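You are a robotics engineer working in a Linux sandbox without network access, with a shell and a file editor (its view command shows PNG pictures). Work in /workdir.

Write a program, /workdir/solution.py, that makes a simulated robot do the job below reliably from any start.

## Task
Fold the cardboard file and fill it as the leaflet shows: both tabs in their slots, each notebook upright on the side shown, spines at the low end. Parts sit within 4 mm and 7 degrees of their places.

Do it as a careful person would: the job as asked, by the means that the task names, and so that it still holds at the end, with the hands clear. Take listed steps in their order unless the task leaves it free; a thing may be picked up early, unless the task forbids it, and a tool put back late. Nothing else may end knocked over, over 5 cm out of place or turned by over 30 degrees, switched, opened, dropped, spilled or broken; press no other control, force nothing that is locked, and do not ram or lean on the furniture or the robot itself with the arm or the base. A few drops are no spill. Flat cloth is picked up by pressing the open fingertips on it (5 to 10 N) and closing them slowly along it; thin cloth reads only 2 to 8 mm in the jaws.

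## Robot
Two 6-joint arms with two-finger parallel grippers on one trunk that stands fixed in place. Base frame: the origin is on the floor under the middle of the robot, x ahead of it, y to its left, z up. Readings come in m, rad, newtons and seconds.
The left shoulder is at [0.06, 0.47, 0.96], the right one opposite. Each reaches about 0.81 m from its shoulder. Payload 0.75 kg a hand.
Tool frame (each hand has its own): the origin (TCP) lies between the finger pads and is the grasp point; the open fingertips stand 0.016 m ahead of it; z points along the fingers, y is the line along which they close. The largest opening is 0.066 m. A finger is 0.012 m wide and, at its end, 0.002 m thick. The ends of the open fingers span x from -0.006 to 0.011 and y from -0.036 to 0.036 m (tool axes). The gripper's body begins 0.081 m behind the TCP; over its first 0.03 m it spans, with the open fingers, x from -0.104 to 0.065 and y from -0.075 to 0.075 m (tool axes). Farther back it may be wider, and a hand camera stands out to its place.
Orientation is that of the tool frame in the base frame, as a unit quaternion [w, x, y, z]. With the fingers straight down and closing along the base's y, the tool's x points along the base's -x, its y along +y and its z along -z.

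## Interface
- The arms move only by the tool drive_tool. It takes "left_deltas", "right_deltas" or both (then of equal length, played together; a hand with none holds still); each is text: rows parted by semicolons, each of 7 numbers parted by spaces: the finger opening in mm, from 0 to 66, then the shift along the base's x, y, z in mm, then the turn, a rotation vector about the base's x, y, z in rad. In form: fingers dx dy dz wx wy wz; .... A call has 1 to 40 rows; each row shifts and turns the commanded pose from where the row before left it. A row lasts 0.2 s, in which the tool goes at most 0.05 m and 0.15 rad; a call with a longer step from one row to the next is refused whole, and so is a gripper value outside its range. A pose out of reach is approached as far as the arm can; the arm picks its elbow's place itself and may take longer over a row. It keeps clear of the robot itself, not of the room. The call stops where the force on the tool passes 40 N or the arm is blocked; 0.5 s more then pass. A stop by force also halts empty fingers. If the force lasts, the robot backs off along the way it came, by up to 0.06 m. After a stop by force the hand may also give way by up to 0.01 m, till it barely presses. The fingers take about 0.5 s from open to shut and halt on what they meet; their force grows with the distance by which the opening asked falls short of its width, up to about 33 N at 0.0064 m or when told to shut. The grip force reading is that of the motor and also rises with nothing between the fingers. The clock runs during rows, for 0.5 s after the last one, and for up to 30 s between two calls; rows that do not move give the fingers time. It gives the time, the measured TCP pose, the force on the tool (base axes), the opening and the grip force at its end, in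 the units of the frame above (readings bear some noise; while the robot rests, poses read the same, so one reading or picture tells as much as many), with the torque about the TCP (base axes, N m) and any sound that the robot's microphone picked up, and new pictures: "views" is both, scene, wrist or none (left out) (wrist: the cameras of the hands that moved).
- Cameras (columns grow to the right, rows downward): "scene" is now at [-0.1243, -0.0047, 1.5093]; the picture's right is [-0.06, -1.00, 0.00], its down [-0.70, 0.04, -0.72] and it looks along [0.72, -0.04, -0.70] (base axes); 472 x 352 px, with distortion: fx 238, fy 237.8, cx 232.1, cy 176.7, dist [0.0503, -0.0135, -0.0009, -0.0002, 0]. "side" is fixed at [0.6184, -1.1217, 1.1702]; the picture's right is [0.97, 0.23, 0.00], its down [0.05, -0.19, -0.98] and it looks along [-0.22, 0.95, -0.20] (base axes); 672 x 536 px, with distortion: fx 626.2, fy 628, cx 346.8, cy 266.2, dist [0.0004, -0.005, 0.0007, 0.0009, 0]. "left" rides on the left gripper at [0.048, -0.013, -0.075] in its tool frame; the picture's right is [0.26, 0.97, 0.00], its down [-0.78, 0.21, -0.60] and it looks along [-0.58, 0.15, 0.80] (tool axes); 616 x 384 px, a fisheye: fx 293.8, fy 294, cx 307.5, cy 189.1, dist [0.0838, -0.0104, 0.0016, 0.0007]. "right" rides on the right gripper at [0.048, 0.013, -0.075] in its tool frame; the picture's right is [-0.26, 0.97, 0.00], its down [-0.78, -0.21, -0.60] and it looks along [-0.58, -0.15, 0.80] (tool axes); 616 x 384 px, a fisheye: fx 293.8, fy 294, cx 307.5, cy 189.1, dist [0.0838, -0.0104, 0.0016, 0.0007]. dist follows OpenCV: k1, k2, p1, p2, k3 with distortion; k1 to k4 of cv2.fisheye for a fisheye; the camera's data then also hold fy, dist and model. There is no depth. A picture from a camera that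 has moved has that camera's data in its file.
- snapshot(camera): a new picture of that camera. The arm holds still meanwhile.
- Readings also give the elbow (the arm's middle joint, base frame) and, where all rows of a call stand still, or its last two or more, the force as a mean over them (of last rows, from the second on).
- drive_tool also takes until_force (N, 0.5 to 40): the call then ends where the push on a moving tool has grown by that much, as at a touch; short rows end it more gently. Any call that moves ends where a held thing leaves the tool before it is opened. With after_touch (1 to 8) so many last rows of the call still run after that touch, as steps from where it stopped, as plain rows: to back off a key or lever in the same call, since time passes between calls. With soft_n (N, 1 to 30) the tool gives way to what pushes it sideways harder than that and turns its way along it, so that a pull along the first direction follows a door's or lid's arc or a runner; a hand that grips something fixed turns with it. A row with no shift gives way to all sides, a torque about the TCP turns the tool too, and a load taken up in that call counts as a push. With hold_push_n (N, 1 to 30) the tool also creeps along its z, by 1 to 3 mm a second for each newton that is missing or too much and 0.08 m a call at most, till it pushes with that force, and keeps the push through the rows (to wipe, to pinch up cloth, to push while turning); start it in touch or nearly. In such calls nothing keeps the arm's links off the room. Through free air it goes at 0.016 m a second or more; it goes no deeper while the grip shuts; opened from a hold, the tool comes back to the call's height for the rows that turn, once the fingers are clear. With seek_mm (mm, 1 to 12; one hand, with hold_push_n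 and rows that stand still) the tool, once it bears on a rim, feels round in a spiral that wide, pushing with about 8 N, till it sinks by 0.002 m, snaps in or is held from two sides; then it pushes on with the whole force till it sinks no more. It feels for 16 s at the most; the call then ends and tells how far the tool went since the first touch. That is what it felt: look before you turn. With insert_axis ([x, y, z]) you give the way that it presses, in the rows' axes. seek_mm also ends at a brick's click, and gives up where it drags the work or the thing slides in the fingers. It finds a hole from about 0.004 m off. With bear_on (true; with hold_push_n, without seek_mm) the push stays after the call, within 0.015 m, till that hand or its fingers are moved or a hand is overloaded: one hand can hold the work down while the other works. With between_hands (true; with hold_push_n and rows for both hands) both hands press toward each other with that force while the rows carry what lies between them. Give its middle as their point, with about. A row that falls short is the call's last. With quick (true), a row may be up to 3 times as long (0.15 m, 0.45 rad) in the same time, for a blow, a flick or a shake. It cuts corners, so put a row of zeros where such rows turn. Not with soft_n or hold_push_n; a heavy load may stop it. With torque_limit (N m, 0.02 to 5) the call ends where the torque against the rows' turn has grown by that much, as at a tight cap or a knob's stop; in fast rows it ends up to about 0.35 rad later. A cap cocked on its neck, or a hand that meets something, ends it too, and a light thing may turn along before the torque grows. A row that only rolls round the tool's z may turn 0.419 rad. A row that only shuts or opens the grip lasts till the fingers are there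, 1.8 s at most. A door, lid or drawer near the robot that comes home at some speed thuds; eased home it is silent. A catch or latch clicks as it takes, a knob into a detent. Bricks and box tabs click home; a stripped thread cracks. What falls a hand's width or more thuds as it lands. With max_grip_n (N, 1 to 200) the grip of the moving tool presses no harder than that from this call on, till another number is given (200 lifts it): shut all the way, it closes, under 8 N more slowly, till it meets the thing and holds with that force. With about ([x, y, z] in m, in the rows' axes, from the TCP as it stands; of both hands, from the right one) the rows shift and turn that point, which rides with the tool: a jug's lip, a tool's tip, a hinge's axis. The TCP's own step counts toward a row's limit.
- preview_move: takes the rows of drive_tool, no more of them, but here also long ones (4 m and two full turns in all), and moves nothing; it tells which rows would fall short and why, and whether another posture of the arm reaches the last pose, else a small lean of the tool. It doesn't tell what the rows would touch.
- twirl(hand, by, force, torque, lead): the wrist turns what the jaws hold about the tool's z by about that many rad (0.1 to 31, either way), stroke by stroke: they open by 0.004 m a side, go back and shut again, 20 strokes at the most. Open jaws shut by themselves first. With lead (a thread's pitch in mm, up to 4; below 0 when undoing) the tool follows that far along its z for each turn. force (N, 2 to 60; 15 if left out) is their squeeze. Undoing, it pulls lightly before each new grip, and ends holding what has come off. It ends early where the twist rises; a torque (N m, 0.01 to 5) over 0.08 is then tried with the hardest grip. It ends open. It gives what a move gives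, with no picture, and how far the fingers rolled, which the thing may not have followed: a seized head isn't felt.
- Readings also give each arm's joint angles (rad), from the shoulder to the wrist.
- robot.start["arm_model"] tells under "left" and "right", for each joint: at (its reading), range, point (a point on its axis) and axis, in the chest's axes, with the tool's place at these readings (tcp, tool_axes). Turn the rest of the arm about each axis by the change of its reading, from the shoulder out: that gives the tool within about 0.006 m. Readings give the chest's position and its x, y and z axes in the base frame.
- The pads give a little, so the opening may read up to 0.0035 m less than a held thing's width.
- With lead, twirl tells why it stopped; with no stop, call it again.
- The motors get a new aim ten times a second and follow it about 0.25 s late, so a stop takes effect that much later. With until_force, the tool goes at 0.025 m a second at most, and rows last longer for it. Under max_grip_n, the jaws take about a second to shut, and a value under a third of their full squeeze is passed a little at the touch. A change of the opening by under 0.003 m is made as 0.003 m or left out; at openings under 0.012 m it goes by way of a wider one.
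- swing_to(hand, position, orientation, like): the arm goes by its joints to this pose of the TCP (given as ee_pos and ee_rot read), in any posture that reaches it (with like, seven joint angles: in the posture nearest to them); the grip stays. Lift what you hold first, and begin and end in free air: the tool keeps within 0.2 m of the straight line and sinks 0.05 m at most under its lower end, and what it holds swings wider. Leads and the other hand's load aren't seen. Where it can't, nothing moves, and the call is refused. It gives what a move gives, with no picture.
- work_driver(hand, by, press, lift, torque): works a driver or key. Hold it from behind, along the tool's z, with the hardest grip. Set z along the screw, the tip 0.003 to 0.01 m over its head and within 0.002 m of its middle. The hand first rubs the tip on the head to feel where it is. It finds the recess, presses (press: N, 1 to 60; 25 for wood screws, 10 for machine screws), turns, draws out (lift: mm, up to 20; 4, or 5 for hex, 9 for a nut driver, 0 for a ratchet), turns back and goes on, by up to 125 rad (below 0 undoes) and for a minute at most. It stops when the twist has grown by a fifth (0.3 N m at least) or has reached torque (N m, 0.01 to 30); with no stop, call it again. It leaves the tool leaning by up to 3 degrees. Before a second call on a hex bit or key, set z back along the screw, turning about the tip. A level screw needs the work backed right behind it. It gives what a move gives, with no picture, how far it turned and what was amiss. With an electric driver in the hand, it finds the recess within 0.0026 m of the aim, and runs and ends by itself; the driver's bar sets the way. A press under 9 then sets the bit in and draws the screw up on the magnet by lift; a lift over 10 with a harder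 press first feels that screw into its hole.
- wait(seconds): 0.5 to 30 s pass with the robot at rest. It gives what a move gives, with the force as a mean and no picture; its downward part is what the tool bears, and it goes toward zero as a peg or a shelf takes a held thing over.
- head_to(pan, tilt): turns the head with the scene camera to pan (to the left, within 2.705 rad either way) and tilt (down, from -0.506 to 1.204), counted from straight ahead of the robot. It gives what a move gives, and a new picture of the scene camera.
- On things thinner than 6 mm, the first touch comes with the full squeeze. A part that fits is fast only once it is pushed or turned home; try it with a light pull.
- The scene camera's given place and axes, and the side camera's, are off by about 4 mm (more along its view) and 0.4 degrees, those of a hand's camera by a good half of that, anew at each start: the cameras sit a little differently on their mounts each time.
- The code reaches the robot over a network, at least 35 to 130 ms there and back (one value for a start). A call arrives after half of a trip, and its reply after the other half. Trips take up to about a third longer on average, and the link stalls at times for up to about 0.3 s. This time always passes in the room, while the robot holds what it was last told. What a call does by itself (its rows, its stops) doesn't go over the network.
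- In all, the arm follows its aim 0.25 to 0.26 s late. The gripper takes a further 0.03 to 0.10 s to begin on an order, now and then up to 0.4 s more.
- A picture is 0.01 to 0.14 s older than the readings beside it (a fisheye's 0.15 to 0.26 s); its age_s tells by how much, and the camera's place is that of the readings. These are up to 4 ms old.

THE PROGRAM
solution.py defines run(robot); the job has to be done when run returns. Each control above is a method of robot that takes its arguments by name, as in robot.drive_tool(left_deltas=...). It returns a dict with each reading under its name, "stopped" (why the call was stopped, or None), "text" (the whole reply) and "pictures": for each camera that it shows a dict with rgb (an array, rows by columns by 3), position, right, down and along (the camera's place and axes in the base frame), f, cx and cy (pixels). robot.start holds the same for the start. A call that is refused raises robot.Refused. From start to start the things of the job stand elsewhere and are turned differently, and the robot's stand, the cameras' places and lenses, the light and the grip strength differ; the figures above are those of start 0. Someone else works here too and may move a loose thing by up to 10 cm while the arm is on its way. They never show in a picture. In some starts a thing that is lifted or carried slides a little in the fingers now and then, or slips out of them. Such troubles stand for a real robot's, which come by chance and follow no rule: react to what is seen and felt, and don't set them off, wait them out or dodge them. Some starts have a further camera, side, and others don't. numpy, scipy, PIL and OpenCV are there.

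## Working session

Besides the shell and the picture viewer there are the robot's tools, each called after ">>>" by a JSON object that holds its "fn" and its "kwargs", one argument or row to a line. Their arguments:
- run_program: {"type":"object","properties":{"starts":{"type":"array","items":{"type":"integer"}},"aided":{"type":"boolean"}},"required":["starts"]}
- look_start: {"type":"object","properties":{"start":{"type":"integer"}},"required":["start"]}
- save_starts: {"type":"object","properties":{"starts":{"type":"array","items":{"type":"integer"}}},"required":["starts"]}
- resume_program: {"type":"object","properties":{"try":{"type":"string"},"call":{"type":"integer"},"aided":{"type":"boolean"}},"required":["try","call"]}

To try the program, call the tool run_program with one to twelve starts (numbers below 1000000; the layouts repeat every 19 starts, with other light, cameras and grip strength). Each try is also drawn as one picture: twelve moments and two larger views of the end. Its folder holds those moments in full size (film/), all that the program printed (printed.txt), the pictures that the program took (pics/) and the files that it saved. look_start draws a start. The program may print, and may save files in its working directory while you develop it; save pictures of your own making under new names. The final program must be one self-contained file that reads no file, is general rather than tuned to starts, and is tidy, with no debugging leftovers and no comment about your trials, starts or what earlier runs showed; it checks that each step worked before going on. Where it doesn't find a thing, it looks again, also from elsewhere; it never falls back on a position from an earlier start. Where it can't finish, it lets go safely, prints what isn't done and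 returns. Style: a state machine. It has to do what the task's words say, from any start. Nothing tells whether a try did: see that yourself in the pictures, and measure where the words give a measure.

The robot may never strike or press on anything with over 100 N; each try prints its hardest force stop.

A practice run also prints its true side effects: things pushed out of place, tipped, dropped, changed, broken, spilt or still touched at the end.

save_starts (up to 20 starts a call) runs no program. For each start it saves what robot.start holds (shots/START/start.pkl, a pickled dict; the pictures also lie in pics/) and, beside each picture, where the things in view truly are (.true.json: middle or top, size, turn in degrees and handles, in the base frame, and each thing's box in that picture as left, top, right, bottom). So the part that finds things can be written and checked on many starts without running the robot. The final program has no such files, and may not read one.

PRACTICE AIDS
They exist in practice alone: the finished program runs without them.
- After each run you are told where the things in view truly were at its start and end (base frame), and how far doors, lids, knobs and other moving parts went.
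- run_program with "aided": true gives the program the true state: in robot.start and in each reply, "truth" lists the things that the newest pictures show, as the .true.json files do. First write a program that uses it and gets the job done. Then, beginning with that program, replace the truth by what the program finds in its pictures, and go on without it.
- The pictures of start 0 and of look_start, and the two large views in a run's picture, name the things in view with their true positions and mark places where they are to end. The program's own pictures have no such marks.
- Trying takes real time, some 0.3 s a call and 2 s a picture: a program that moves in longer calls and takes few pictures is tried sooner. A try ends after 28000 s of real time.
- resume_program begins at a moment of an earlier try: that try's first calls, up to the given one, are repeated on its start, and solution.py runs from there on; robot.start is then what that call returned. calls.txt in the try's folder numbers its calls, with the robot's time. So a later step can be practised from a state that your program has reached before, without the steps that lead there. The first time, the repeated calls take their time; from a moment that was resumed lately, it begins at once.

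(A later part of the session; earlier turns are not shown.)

View /workdir/dev/m_scene0.png

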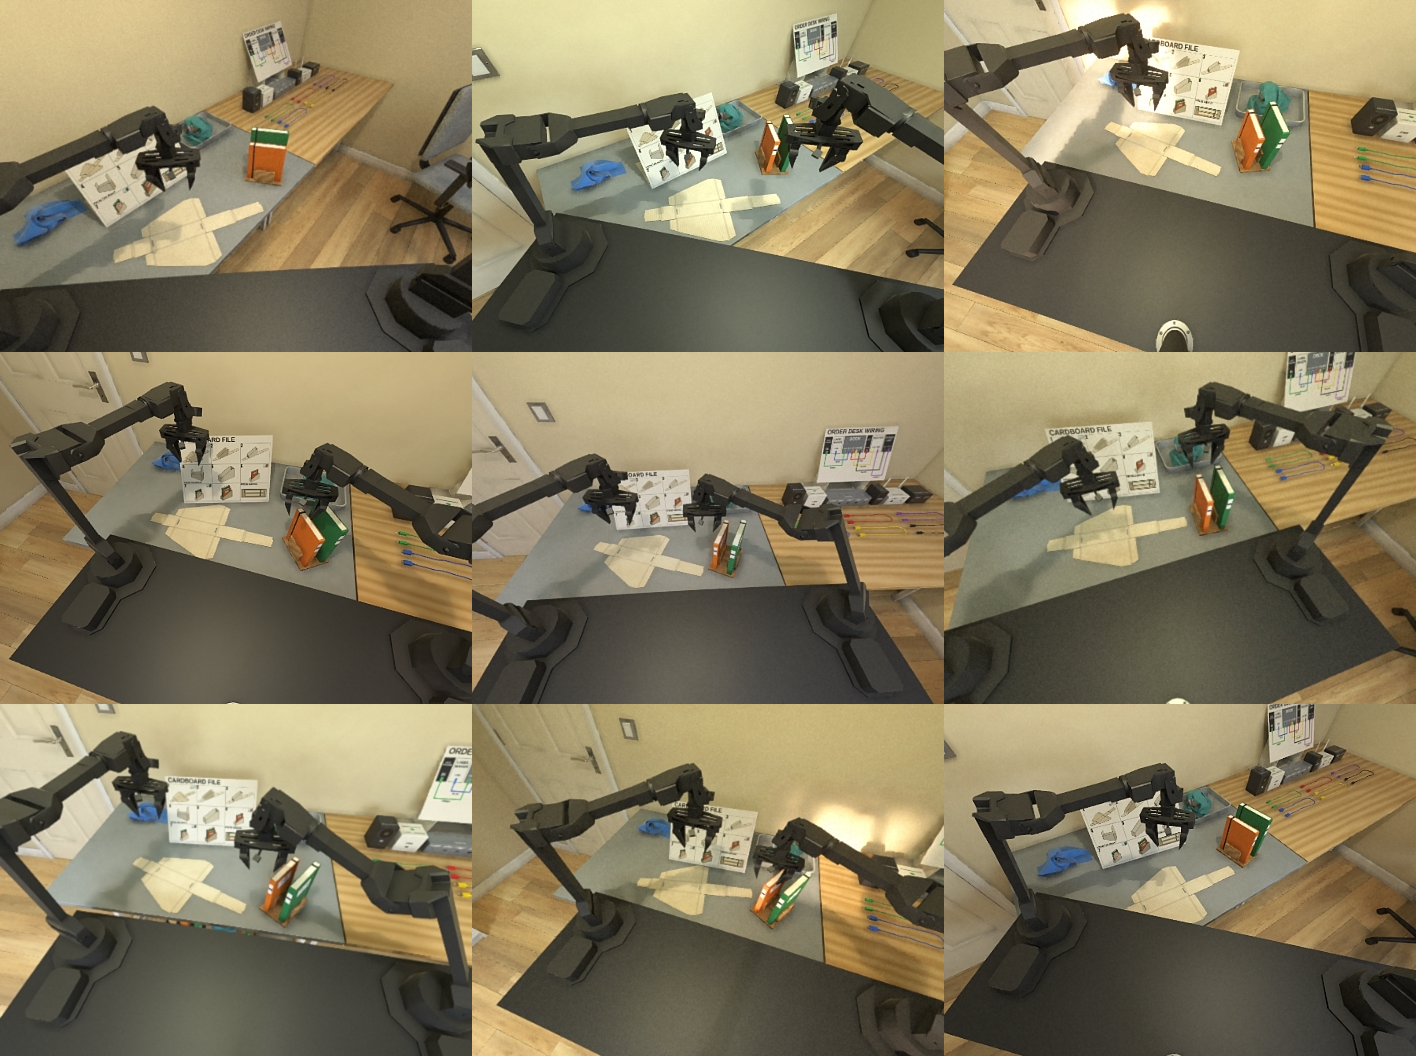

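View /workdir/dev/m_scene1.png

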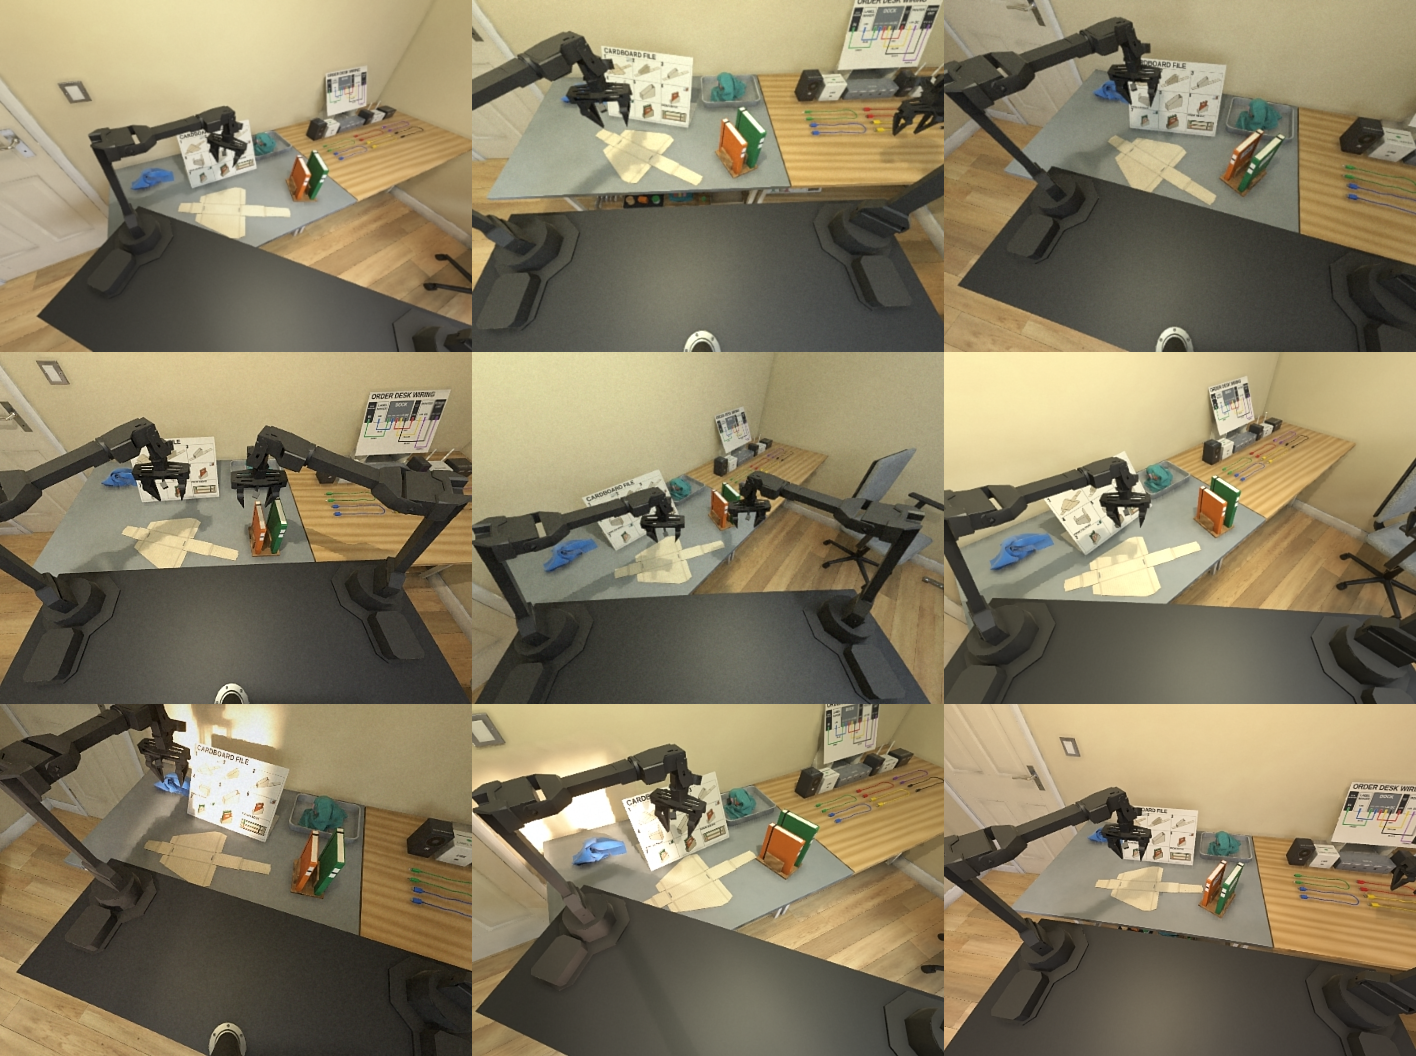

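View /workdir/dev/m_left0.png

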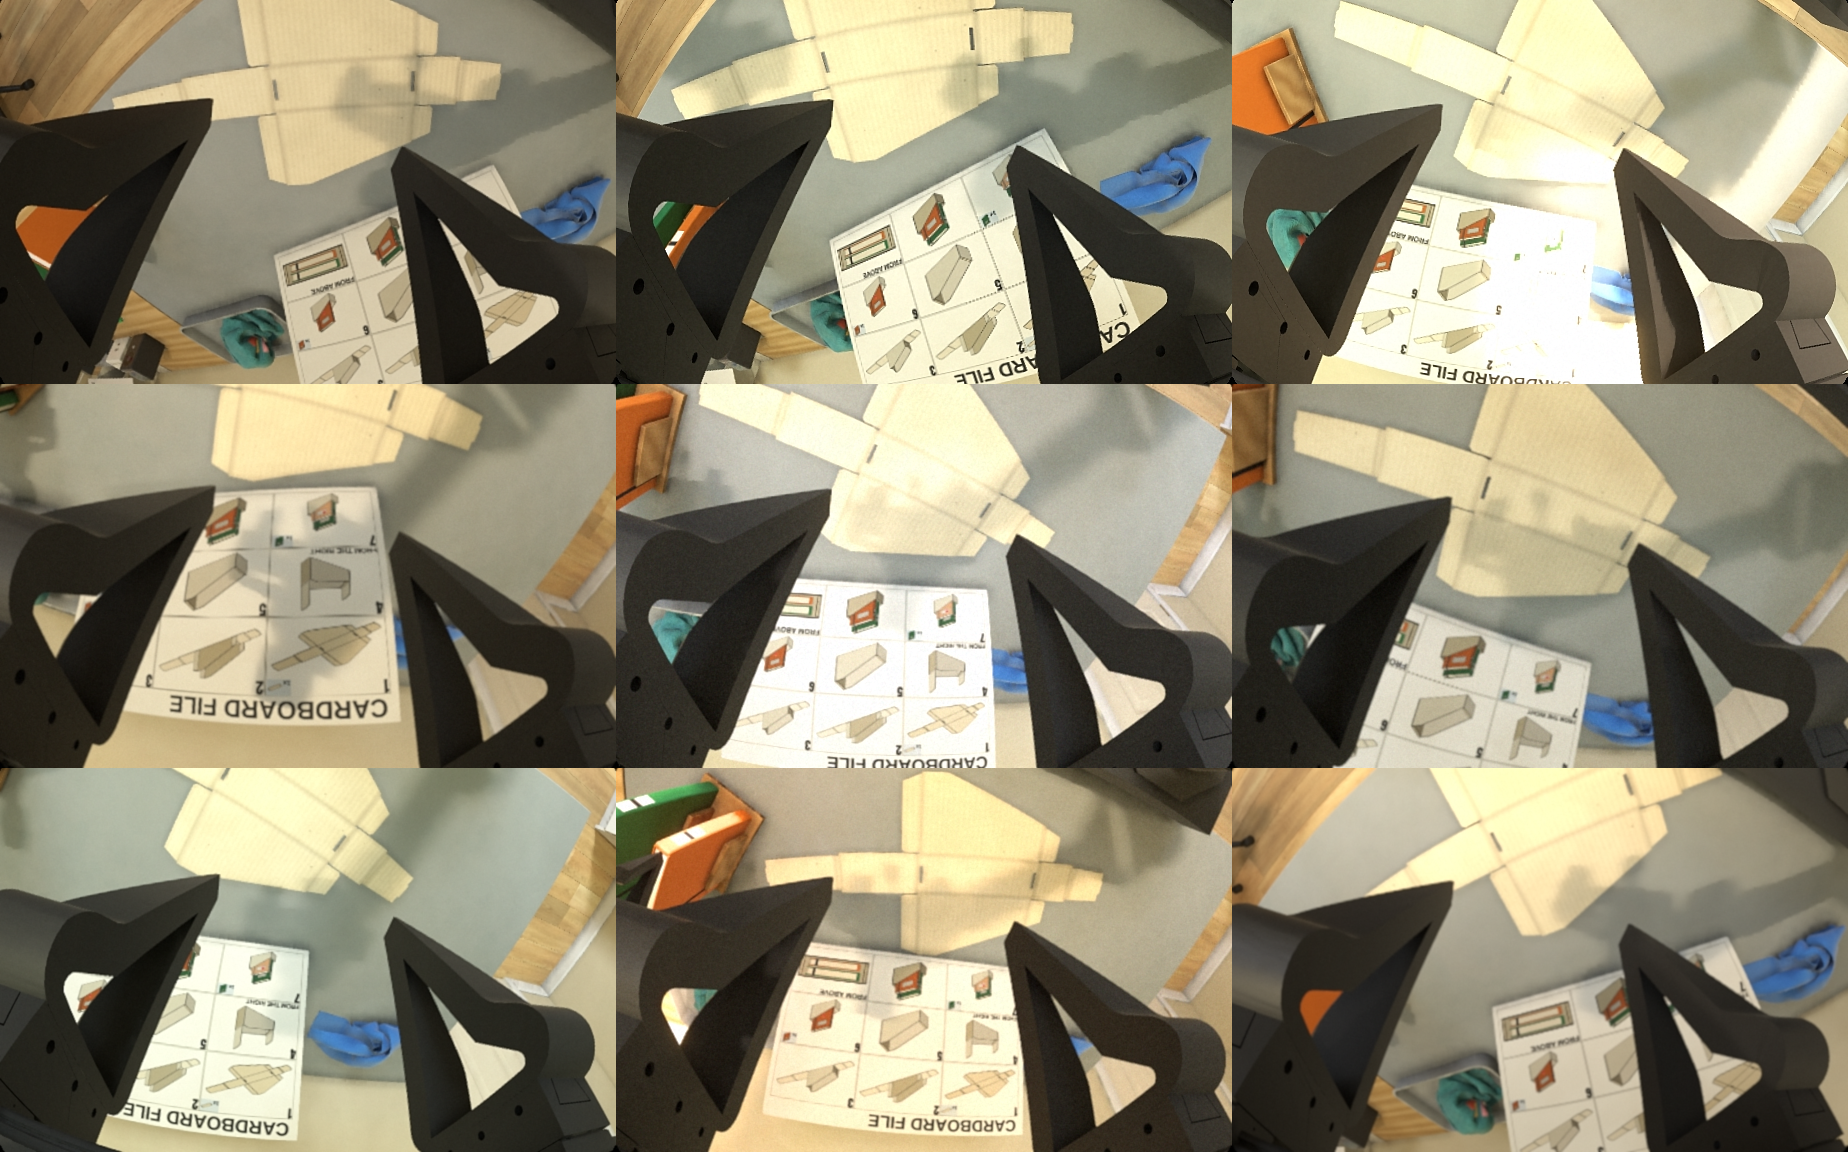

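View /workdir/dev/m_side0.png

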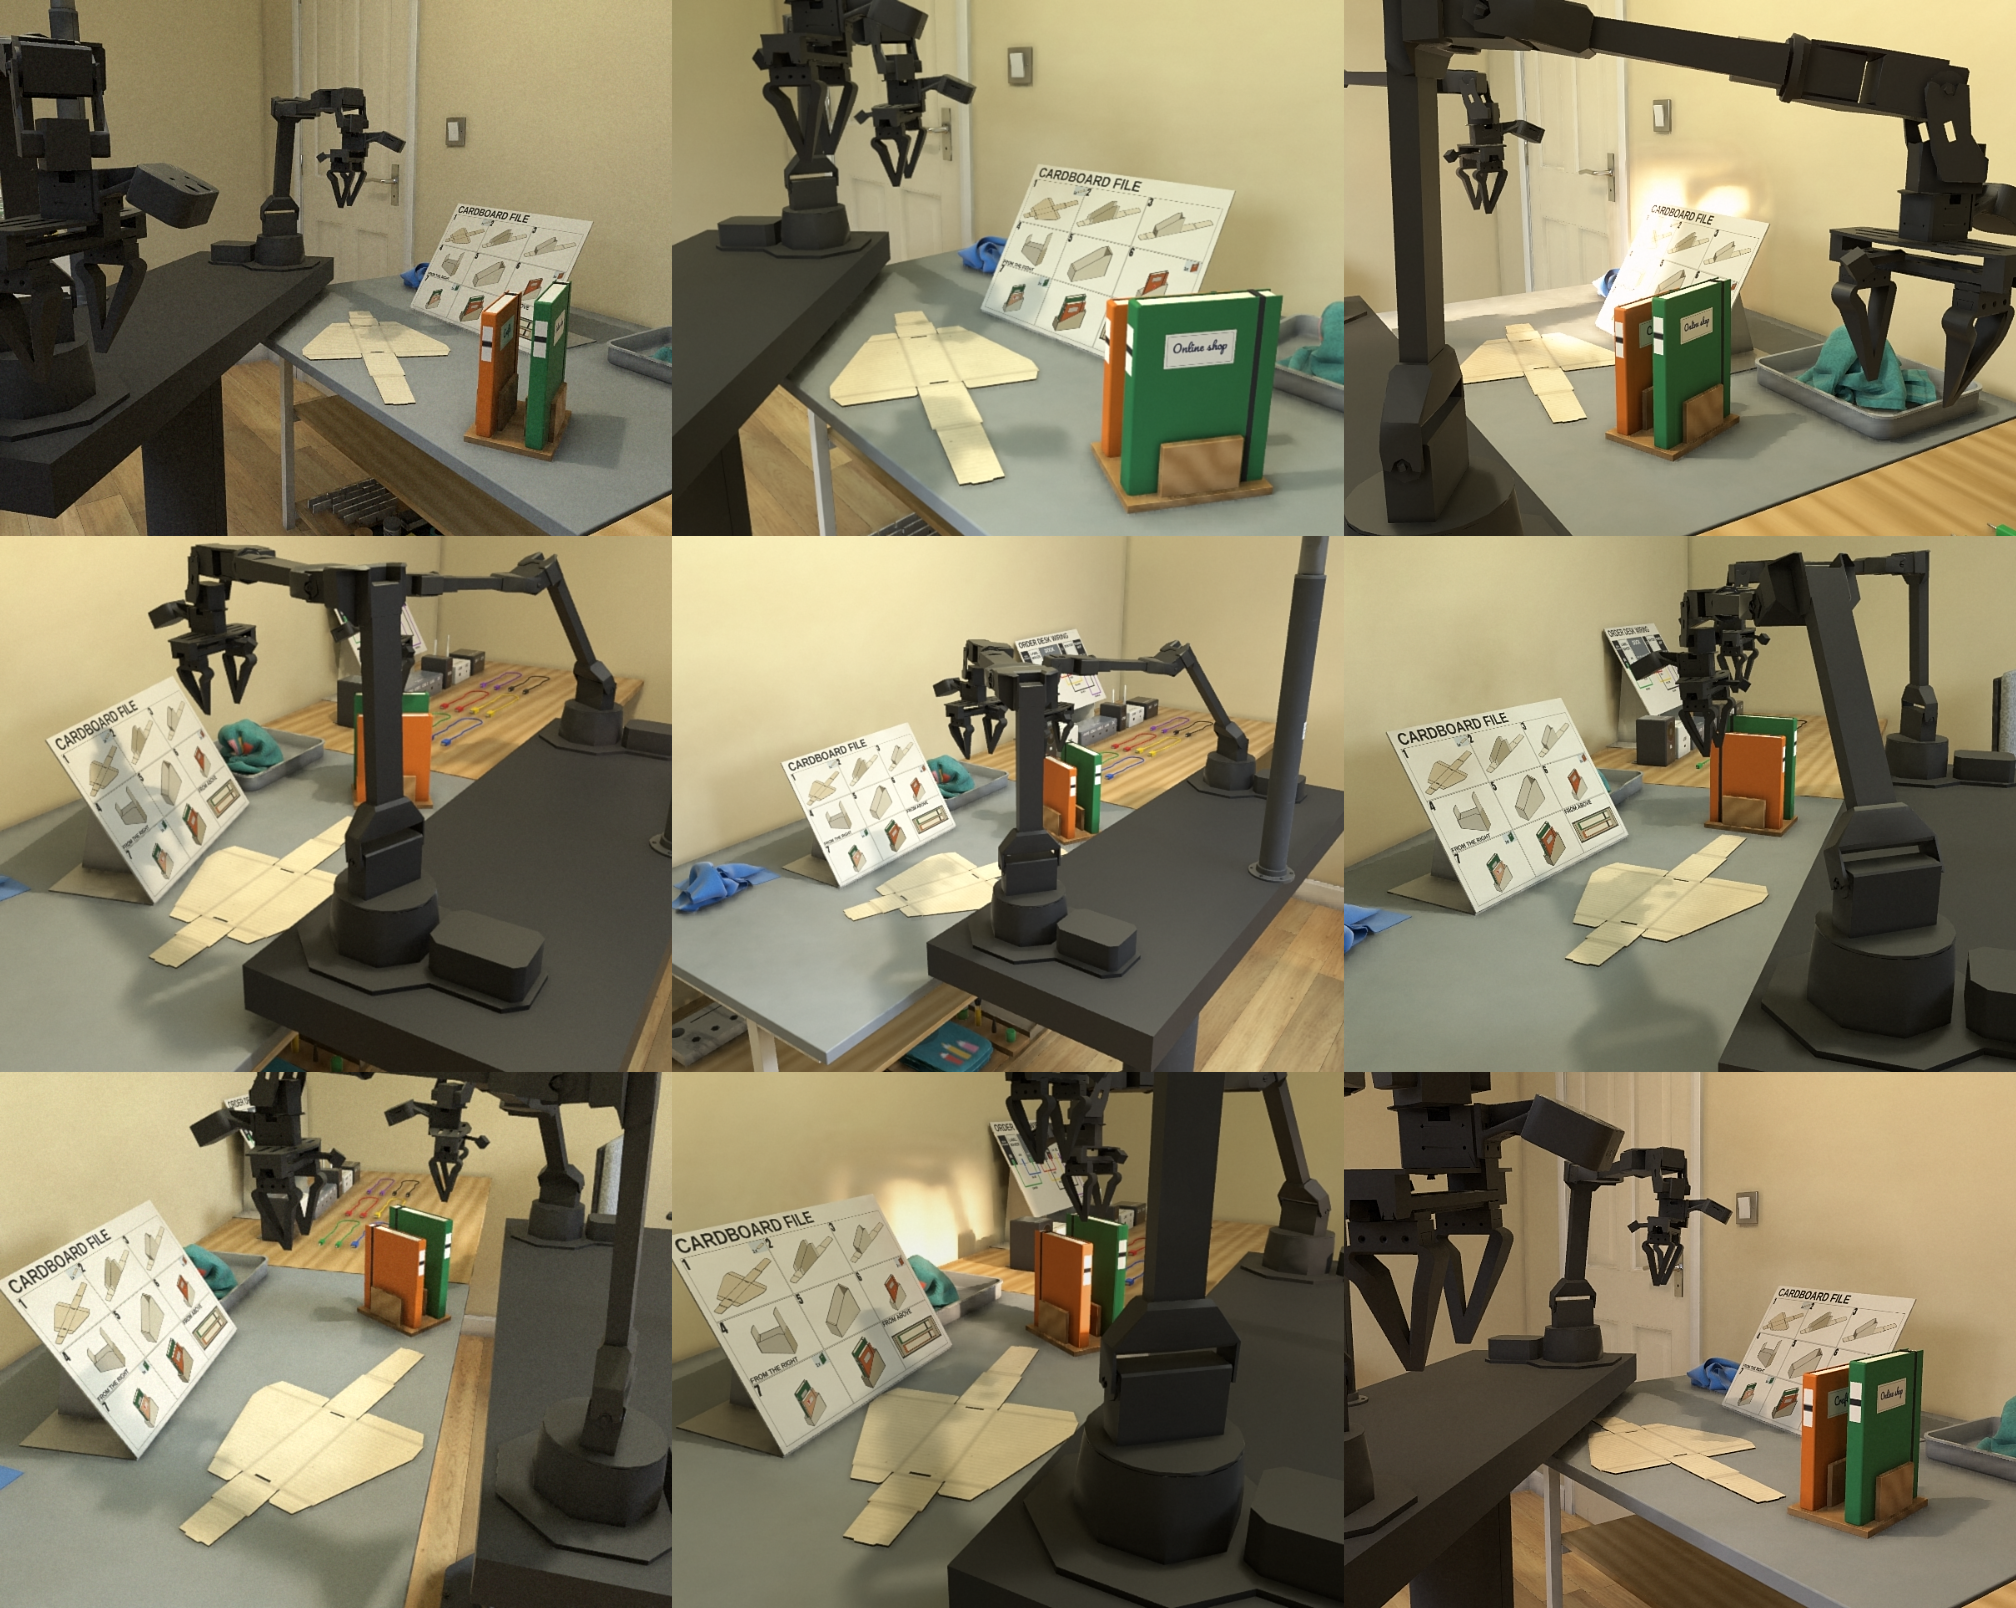

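```bash
cd /workdir; cat > solution.py <<'EOF'
import numpy as np, os, sys
from scipy.spatial.transform import Rotation as Ro
def q2R(q): return Ro.from_quat([q[1],q[2],q[3],q[0]]).as_matrix()
def R2q(R):
    q=Ro.from_matrix(R).as_quat(); return [float(q[3]),float(q[0]),float(q[1]),float(q[2])]
def run(robot):
    print(os.getcwd(), os.listdir('.'), sys.version, os.path.exists('/workdir/dev'))
    print([a for a in dir(robot) if not a.startswith('__')])
    st=robot.start
    print(st.keys()); print(st.get('truth'))
    c=np.array([0.64,0.282,0.873]); yaw=np.radians(-72)
    u=np.array([np.cos(yaw),np.sin(yaw),0]); n=np.array([-u[1],u[0],0]) # n away from robot
    tilt=np.radians(28)
    up=np.cos(tilt)*np.array([0,0,1])+np.sin(tilt)*n
    nn=np.cos(tilt)*n-np.sin(tilt)*np.array([0,0,1])
    Rc=np.array([[0.26,0.97,0],[-0.78,0.21,-0.60],[-0.58,0.15,0.80]]).T
    U,_,V=np.linalg.svd(Rc); Rc=U@V
    pc=np.array([0.048,-0.013,-0.075])
    for a,b,d in [(0,0,0.26),(-0.13,0.03,0.16),(0,0.03,0.16),(0.13,0.03,0.16),(0.13,-0.05,0.16),(0,-0.05,0.16),(-0.13,-0.05,0.16)]:
        Rw=np.array([-u,up,nn]).T
        R=Rw@Rc.T
        p=c+a*u+b*up-d*nn-R@pc
        try:
            r=robot.swing_to(hand='left',position=[float(x) for x in p],orientation=R2q(R))
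            print(r['text'])
            r=robot.snapshot(camera='left')
        except robot.Refused as e: print('refused',e)
EOF
```

```text
(no output)
```

>>> {"fn": "run_program", "kwargs": {
  "starts": [3],
  "aided": true
}}

```text
start 3: the program ran to its end; ended at 9 s after 13 calls; force stops 0; side effects: none; picture: runs/002_start3/film.png
truly, at the start (base frame, m): cardboard file middle [0.37, 0.34, 0.741], turned -88.0 degrees; orange notebook middle [0.361, -0.11, 0.842], turned 34.0 degrees; green notebook middle [0.401, -0.169, 0.855], turned 34.0 degrees; notebook rack middle [0.381, -0.14, 0.775], turned -56.0 degrees; cardboard file tall inner wall middle [0.378, 0.055, 0.741], turned to -0.0 degrees (shut 90.0, open 0.0); cardboard file tall wall top middle [0.376, 0.118, 0.741], turned to -0.0 degrees (shut 90.0, open 0.0); cardboard file second side middle [0.452, 0.331, 0.741], turned to -0.0 degrees (shut 90.0, open 0.0); file leaflet middle [0.64, 0.282, 0.873], turned -72.0 degrees; cardboard file second side low ear middle [0.425, 0.449, 0.741], turned to 0.0 degrees (shut 90.0, open 0.0); cardboard file second side tall ear middle [0.463, 0.235, 0.741], turned to 0.0 degrees (shut 90.0, open 0.0); cardboard file first side middle [0.289, 0.326, 0.741], turned to -0.0 degrees (shut 90.0, open 0.0); cardboard file low outer wall middle [0.366, 0.466, 0.741], turned to 0.0 degrees (shut 90.0, open 0.0); cardboard file tall outer wall middle [0.375, 0.182, 0.741], turned to 0.0 degrees (shut 90.0, open 0.0); cardboard file first side low ear middle [0.308, 0.445, 0.741], turned to 0.0 degrees (shut 90.0, open 0.0); cardboard file low wall top middle [0.365, 0.498, 0.741], turned to -0.0 degrees (shut 90.0, open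 0.0); cardboard file first side tall ear middle [0.283, 0.23, 0.741], turned to 0.0 degrees (shut 90.0, open 0.0)
truly, at the end (base frame, m): cardboard file middle [0.37, 0.34, 0.741], turned -88.0 degrees; orange notebook middle [0.361, -0.11, 0.842], turned 34.0 degrees; green notebook middle [0.401, -0.169, 0.855], turned 34.0 degrees; cardboard file second side middle [0.452, 0.331, 0.741], turned to -0.0 degrees (shut 90.0, open 0.0); cardboard file second side low ear middle [0.425, 0.449, 0.741], turned to 0.0 degrees (shut 90.0, open 0.0); file leaflet middle [0.64, 0.282, 0.873], turned -72.0 degrees; cardboard file second side tall ear middle [0.463, 0.235, 0.741], turned to 0.0 degrees (shut 90.0, open 0.0); cardboard file low outer wall middle [0.366, 0.466, 0.741], turned to 0.0 degrees (shut 90.0, open 0.0); cardboard file low wall top middle [0.365, 0.498, 0.741], turned to -0.0 degrees (shut 90.0, open 0.0); cardboard file low inner wall middle [0.364, 0.53, 0.741], turned to -0.0 degrees (shut 90.0, open 0.0); cardboard file first side low ear middle [0.308, 0.445, 0.741], turned to 0.0 degrees (shut 90.0, open 0.0); notebook rack middle [0.381, -0.14, 0.775], turned -56.0 degrees; cardboard file first side middle [0.289, 0.326, 0.741], turned to -0.0 degrees (shut 90.0, open 0.0); cardboard file tall outer wall middle [0.375, 0.182, 0.741], turned to 0.0 degrees (shut 90.0, open 0.0); cardboard file tall inner wall middle [0.378, 0.055, 0.741], turned to -0.0 degrees (shut 90.0, open 0.0); cardboard file first side tall ear middle [0.283, 0.23, 0.741], turned to 0.0 degrees (shut 90.0, open 0.0)
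truly, parts that move: cardboard file tall inner wall turns from 90 (shut) to 0 (open) degrees: -0 at the start, -0 to -0 on the way, -0 at the end; cardboard file tall wall top turns from 90 (shut) to 0 (open) degrees: -0 at the start, -0 to -0 on the way, -0 at the end; cardboard file second side turns from 90 (shut) to 0 (open) degrees: -0 at the start, -0 to -0 on the way, -0 at the end; cardboard file second side low ear turns from 90 (shut) to 0 (open) degrees: 0 at the start, 0 to 0 on the way, 0 at the end; cardboard file second side tall ear turns from 90 (shut) to 0 (open) degrees: 0 at the start, 0 to 0 on the way, 0 at the end; cardboard file first side turns from 90 (shut) to 0 (open) degrees: -0 at the start, -0 to -0 on the way, -0 at the end; cardboard file low outer wall turns from 90 (shut) to 0 (open) degrees: 0 at the start, 0 to 0 on the way, 0 at the end; cardboard file tall outer wall turns from 90 (shut) to 0 (open) degrees: 0 at the start, 0 to 0 on the way, 0 at the end
ng: 0.066
right_grasp_force: 0.0
right_joint angles: [0.96, 0.548, 0.0, 1.011, 0.0, 1.6, 0.958]
right_elbow: [0.1789, -0.3, 1.1851]
chest position: [0.0, 0.0001, 0.9599]
chest axes: [[1.0, 0.0, 0.0], [0.0, 1.0, 0.0], [0.0, 0.0, 1.0]]
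head pan, tilt: [0.286, 0.932]
refused it found no way there; nothing moved
time_s: 5.7
left_ee_pos: [0.5938, 0.1342, 0.8471]
left_ee_rot: [0.2, -0.022, 0.977, 0.068]
left_ft_force: [-11.6, 9.1, -0.5]
left_moment: [-0.14, -0.09, -0.07]
left_opening: 0.066
left_grasp_force: 0.0
left_joint angles: [0.674, 1.014, 0.0, 0.684, -0.382, 1.234, 0.808]
left_elbow: [0.2839, 0.2911, 1.0679]
right_ee_pos: [0.3491, -0.0573, 0.9891]
right_ee_rot: [-0.004, 0.0, 1.0, -0.007]
right_ft_force: [-1.5, -1.4, 0.4]
right_moment: [-0.02, -0.02, 0.03]
right_opening: 0.066
right_grasp_force: 0.1
right_joint angles: [0.96, 0.548, 0.0, 1.011, 0.0, 1.6, 0.958]
right_elbow: [0.1789, -0.3, 1.1851]
chest position: [0.0, 0.0001, 0.9599]
chest axes: [[1.0, 0.0, 0.0], [0.0, 1.0, 0.0], [0.0, 0.0, 1.0]]
head pan, tilt: [0.286, 0.932]
time_s: 7.4
left_ee_pos: [0.5513, 0.2566, 0.8328]
left_ee_rot: [0.189, -0.021, 0.979, 0.075]
left_ft_force: [7.0, -5.4, -2.9]
left_moment: [0.08, 0.16, 0.08]
left_opening: 0.066
left_grasp_force: 0.0
left_joint angles: [0.529, 0.632, 0.0, 1.466, -0.44, 0.841, 0.834]
left_elbow: [0.2551, 0.3559, 1.1669]
right_ee_pos: [0.3491, -0.0572, 0.9891]
right_ee_rot: [-0.005, 0.0, 1.0, -0.006]
right_ft_force: [-0.9, -1.1, 0.2]
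right_moment: [-0.02, -0.02, -0.03]
right_opening: 0.066
right_grasp_force: 0.0
right_joint angles: [0.96, 0.548, 0.0, 1.009, 0.0, 1.6, 0.958]
right_elbow: [0.1789, -0.3, 1.1851]
chest position: [0.0, 0.0001, 0.9599]
chest axes: [[1.0, 0.0, 0.0], [0.0, 1.0, 0.0], [0.0, 0.0, 1.0]]
head pan, tilt: [0.286, 0.932]
time_s: 8.7
left_ee_pos: [0.5121, 0.3785, 0.8396]
left_ee_rot: [0.191, -0.025, 0.979, 0.069]
left_ft_force: [6.6, -3.3, -2.3]
left_moment: [0.04, 0.1, 0.08]
left_opening: 0.066
left_grasp_force: 0.1
left_joint angles: [0.307, 0.384, 0.0, 1.887, -0.457, 0.599, 0.703]
left_elbow: [0.22, 0.419, 1.216]
right_ee_pos: [0.3492, -0.0571, 0.9891]
right_ee_rot: [-0.005, 0.0, 1.0, -0.006]
right_ft_force: [-0.7, -2.0, -1.2]
right_moment: [-0.06, -0.01, 0.0]
right_opening: 0.066
right_grasp_force: 0.1
right_joint angles: [0.96, 0.548, 0.0, 1.009, 0.0, 1.6, 0.958]
right_elbow: [0.1789, -0.3, 1.1851]
chest position: [0.0, 0.0001, 0.9599]
chest axes: [[1.0, 0.0, 0.0], [0.0, 1.0, 0.0], [0.0, 0.0, 1.0]]
head pan, tilt: [0.286, 0.932]
```

```bash
cd /workdir; ls runs runs/002_start3 runs/002_start3/*/; head -c 1500 runs/002_start3/printed.txt; cat runs/002_start3/calls.txt | cut -c1-200
```

```text
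runs:
002_start3

runs/002_start3:
calls.txt
film
film.png
pics
printed.txt
solution.py

runs/002_start3/film/:
00_0s.png
01_0s.png
02_0s.png
03_6s.png
04_6s.png
05_6s.png
06_6s.png
07_6s.png
08_6s.png
09_9s.png
10_9s.png
11_9s.png

runs/002_start3/pics/:
000_left.json
000_left.png
000_right.json
000_right.png
000_scene.json
000_scene.png
000_side.json
000_side.png
002_left.json
002_left.png
004_left.json
004_left.png
006_left.json
006_left.png
010_left.json
010_left.png
012_left.json
012_left.png
014_left.json
014_left.png
/workdir/runs/002_start3 ['.link', 'solution.py', 'printed.txt', 'pics'] 3.13.15 (main, Aug  5 2026, 12:25:43) [GCC 15.3.0] True
['Refused', '_answer', '_n', 'start']
dict_keys(['stopped', 'text', 'time_s', 'left_ee_pos', 'left_ee_rot', 'left_ft_force', 'left_moment', 'left_opening', 'left_grasp_force', 'left_joint angles', 'left_elbow', 'right_ee_pos', 'right_ee_rot', 'right_ft_force', 'right_moment', 'right_opening', 'right_grasp_force', 'right_joint angles', 'right_elbow', 'chest position', 'chest axes', 'head pan, tilt', 'truth', 'pictures', 'arm_model'])
[{'name': 'cardboard file', 'centre': [0.37, 0.34, 0.741], 'size': [0.194, 0.063, 0.003], 'yaw': -88.0, 'tilt': 0, 'foot_top_z': [0.74, 0.743]}, {'name': 'orange notebook', 'centre': [0.361, -0.11, 0.842], 'size': [0.15, 0.022, 0.185], 'yaw': 34.0, 'tilt': 0, 'foot_top_z': [0.75, 0.935]}, {'name': 'green notebook', 'centre': [0.401, -0.169, 0.855], 'size': [0.155, 0.024, 0.21], 'yaw': 34.0, 'tilt': 0, 'foot_top_z': [0.75, 0.96]}, {'name': 'notebook rack', 'centre': [0.381, -0.14, 0.775], 'size': [0.124, 0.164, 0.07], 'yaw': -56.0, 'tilt': 0, 'foot_top_z': [0.74, 0.81]}, {'name': 'cardboard file tall inner wall', 'centre': [0.378, 0.055, 0.741], 'handles': [[0.38, 0.003, 0.741]], 'moves': 'turns',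 'axis': [-1.0, -0.03, 0.0], 'pivot': [0.377, 0.115, 0.741], 'now': -0.0, 'shut_open': [90.0, 0.0]}, {'name': 'cardboard file tall wall top', 'centre': [0.376, 0.118, 0.741], 'moves': 'turns', 'axis': [-1.0, -0.03, 0.0], 'pivot':1 1.5 s swing_to
2 1.6 s snapshot
3 2.8 s swing_to
4 2.9 s snapshot
5 4.2 s swing_to
6 4.2 s snapshot
7 5.7 s swing_to
8 5.7 s snapshot
9 7.4 s swing_to
10 7.5 s snapshot
11 8.7 s swing_to
12 8.8 s snapshot
```

```bash
cd /workdir; python3 -c "
import numpy as np,cv2,json
from PIL import Image
c=np.array([0.64,0.282,0.873])
ims=[]
for k in ['002','004','006','010','012','014']:
    im=np.array(Image.open(f'runs/002_start3/pics/{k}_left.png'))[::-1,::-1]
    ims.append(im)
Image.fromarray(np.vstack([np.hstack(ims[:3]),np.hstack(ims[3:])])).save('dev/a.png')
"
```

```text
(no output)
```

View /workdir/dev/a.png

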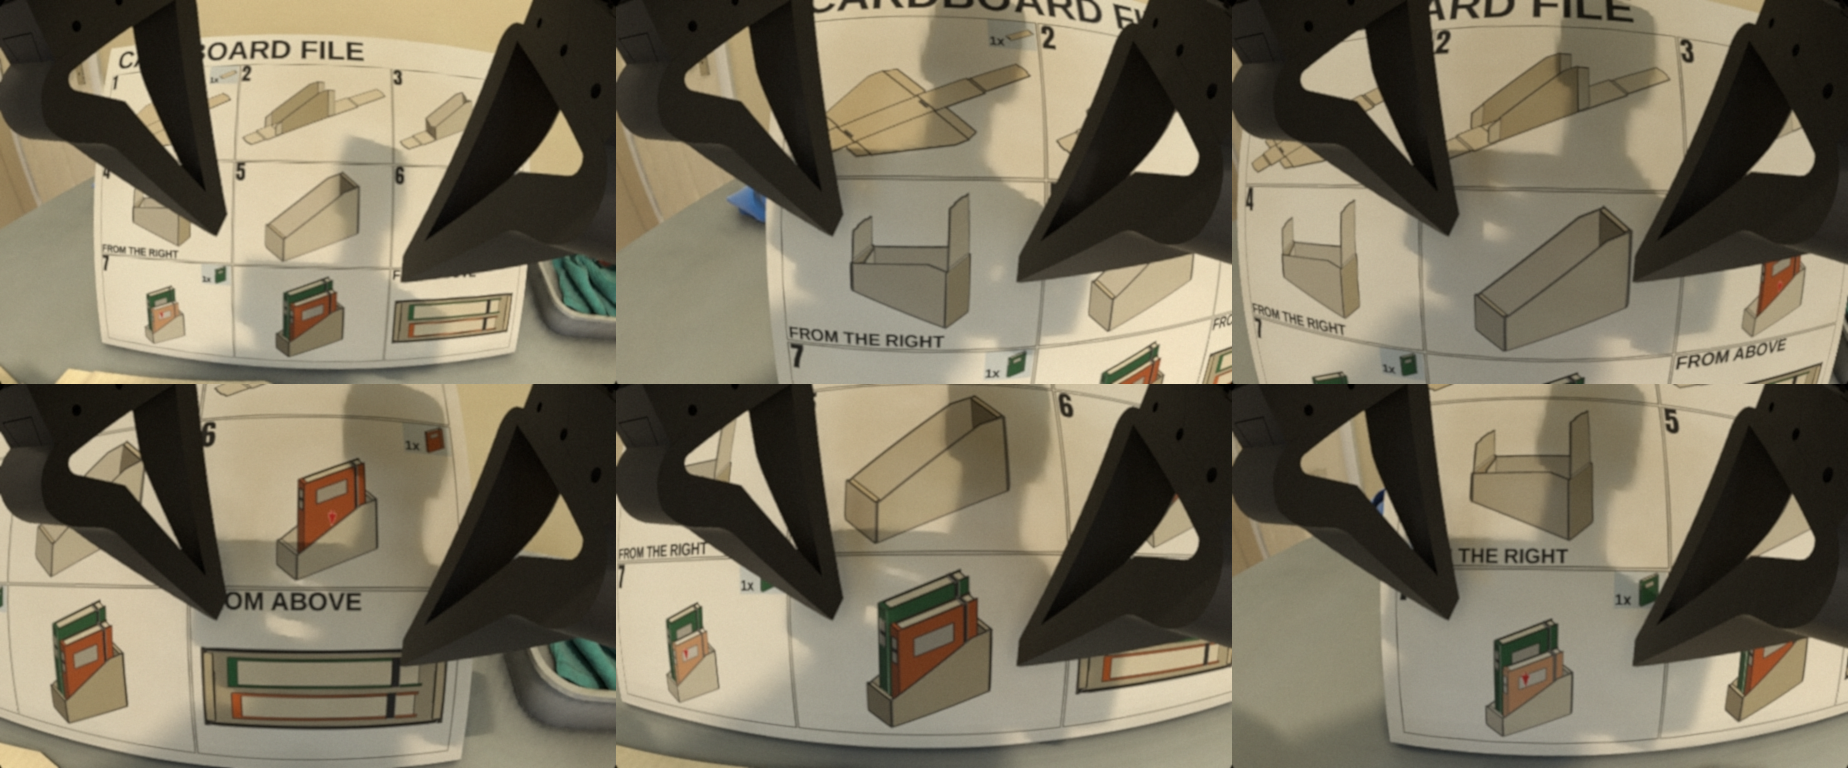

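```bash
cd /workdir; cat > dev/geo.py <<'EOF'
import pickle,json,glob
import numpy as np, cv2
from collections import defaultdict
from PIL import Image
def truth(s):
    th={}
    for f in glob.glob(f'/workdir/shots/{s}/pics/*.true.json'):
        for t in json.load(open(f))['things']: th[t['name']]=t
    return th
def project(pic,P):
    P=np.asarray(P,float); sh=P.shape[:-1]; P=P.reshape(-1,3)
    R=np.array([pic['right'],pic['down'],pic['along']]); Q=(P-np.array(pic['position']))@R.T
    d=pic['dist']
    if pic['model']=='fisheye':
        r=np.hypot(Q[:,0],Q[:,1]); th=np.arctan2(r,Q[:,2]); t2=th*th
        td=th*(1+t2*(d[0]+t2*(d[1]+t2*(d[2]+t2*d[3])))); s=td/np.maximum(r,1e-9)
        x,y=Q[:,0]*s,Q[:,1]*s
    else:
        a,b=Q[:,0]/Q[:,2],Q[:,1]/Q[:,2]; r2=a*a+b*b; k=1+r2*(d[0]+r2*(d[1]+r2*d[4]))
        x=a*k+2*d[2]*a*b+d[3]*(r2+2*a*a); y=b*k+d[2]*(r2+2*b*b)+2*d[3]*a*b
    return np.stack([pic['f']*x+pic['cx'],pic['fy']*y+pic['cy']],-1).reshape(*sh,2)
if __name__=='__main__':
    acc=defaultdict(list)
    for s in range(19):
        th=truth(s); f=th['cardboard file']
        a=np.array(th['cardboard file tall outer wall']['pivot'])-np.array(th['cardboard file low outer wall']['pivot'])
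        y=np.radians(f['yaw']); 
        if 'cardboard file tall inner wall' in th and 'cardboard file low inner wall' in th:
            a=np.array(th['cardboard file tall inner wall']['handles'][0])-np.array(th['cardboard file low inner wall']['handles'][0]); y=np.arctan2(a[1],a[0])
        R=np.array([[np.cos(y),np.sin(y),0],[-np.sin(y),np.cos(y),0],[0,0,1]])
        for n,t in th.items():
            if n.startswith('cardboard file '):
                for k in ['centre','pivot']: acc[n,k].append(R@(np.array(t[k])-f['centre']))
                acc[n,'axis'].append(R@np.array(t['axis'])/1000)
                if 'handles' in t: acc[n,'h'].append(R@(np.array(t['handles'][0])-f['centre']))
    for k in sorted(acc): print(k,np.round(np.mean(acc[k],0)*1000,1),np.round(np.std(acc[k],0)*1000,1))
EOF
python3 dev/geo.py
python3 - <<'EOF'
import sys; sys.path.insert(0,'/workdir/dev')
from geo import *
ims=[]
for s in [1,5]:
    d=pickle.load(open(f'/workdir/shots/{s}/start.pkl','rb')); f=truth(s)['cardboard file']; y=np.radians(f['yaw'])
    X,Y=np.meshgrid(np.arange(-0.26,0.38,0.0004),np.arange(0.18,-0.18,-0.0004))
    P=np.stack([f['centre'][0]+X*np.cos(y)-Y*np.sin(y),f['centre'][1]+X*np.sin(y)+Y*np.cos(y),X*0+0.743],-1)
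    pic=d['pictures']['left']; uv=project(pic,P).astype(np.float32)
    ims.append(cv2.remap(pic['rgb'],uv[...,0],uv[...,1],cv2.INTER_CUBIC))
Image.fromarray(ims[0]).save('/workdir/dev/a.png')
EOF
```

```text
Traceback (most recent call last):
  File "/workdir/dev/geo.py", line 26, in <module>
    a=np.array(th['cardboard file tall outer wall']['pivot'])-np.array(th['cardboard file low outer wall']['pivot'])
               ~~^^^^^^^^^^^^^^^^^^^^^^^^^^^^^^^^^^
KeyError: 'cardboard file tall outer wall'
```

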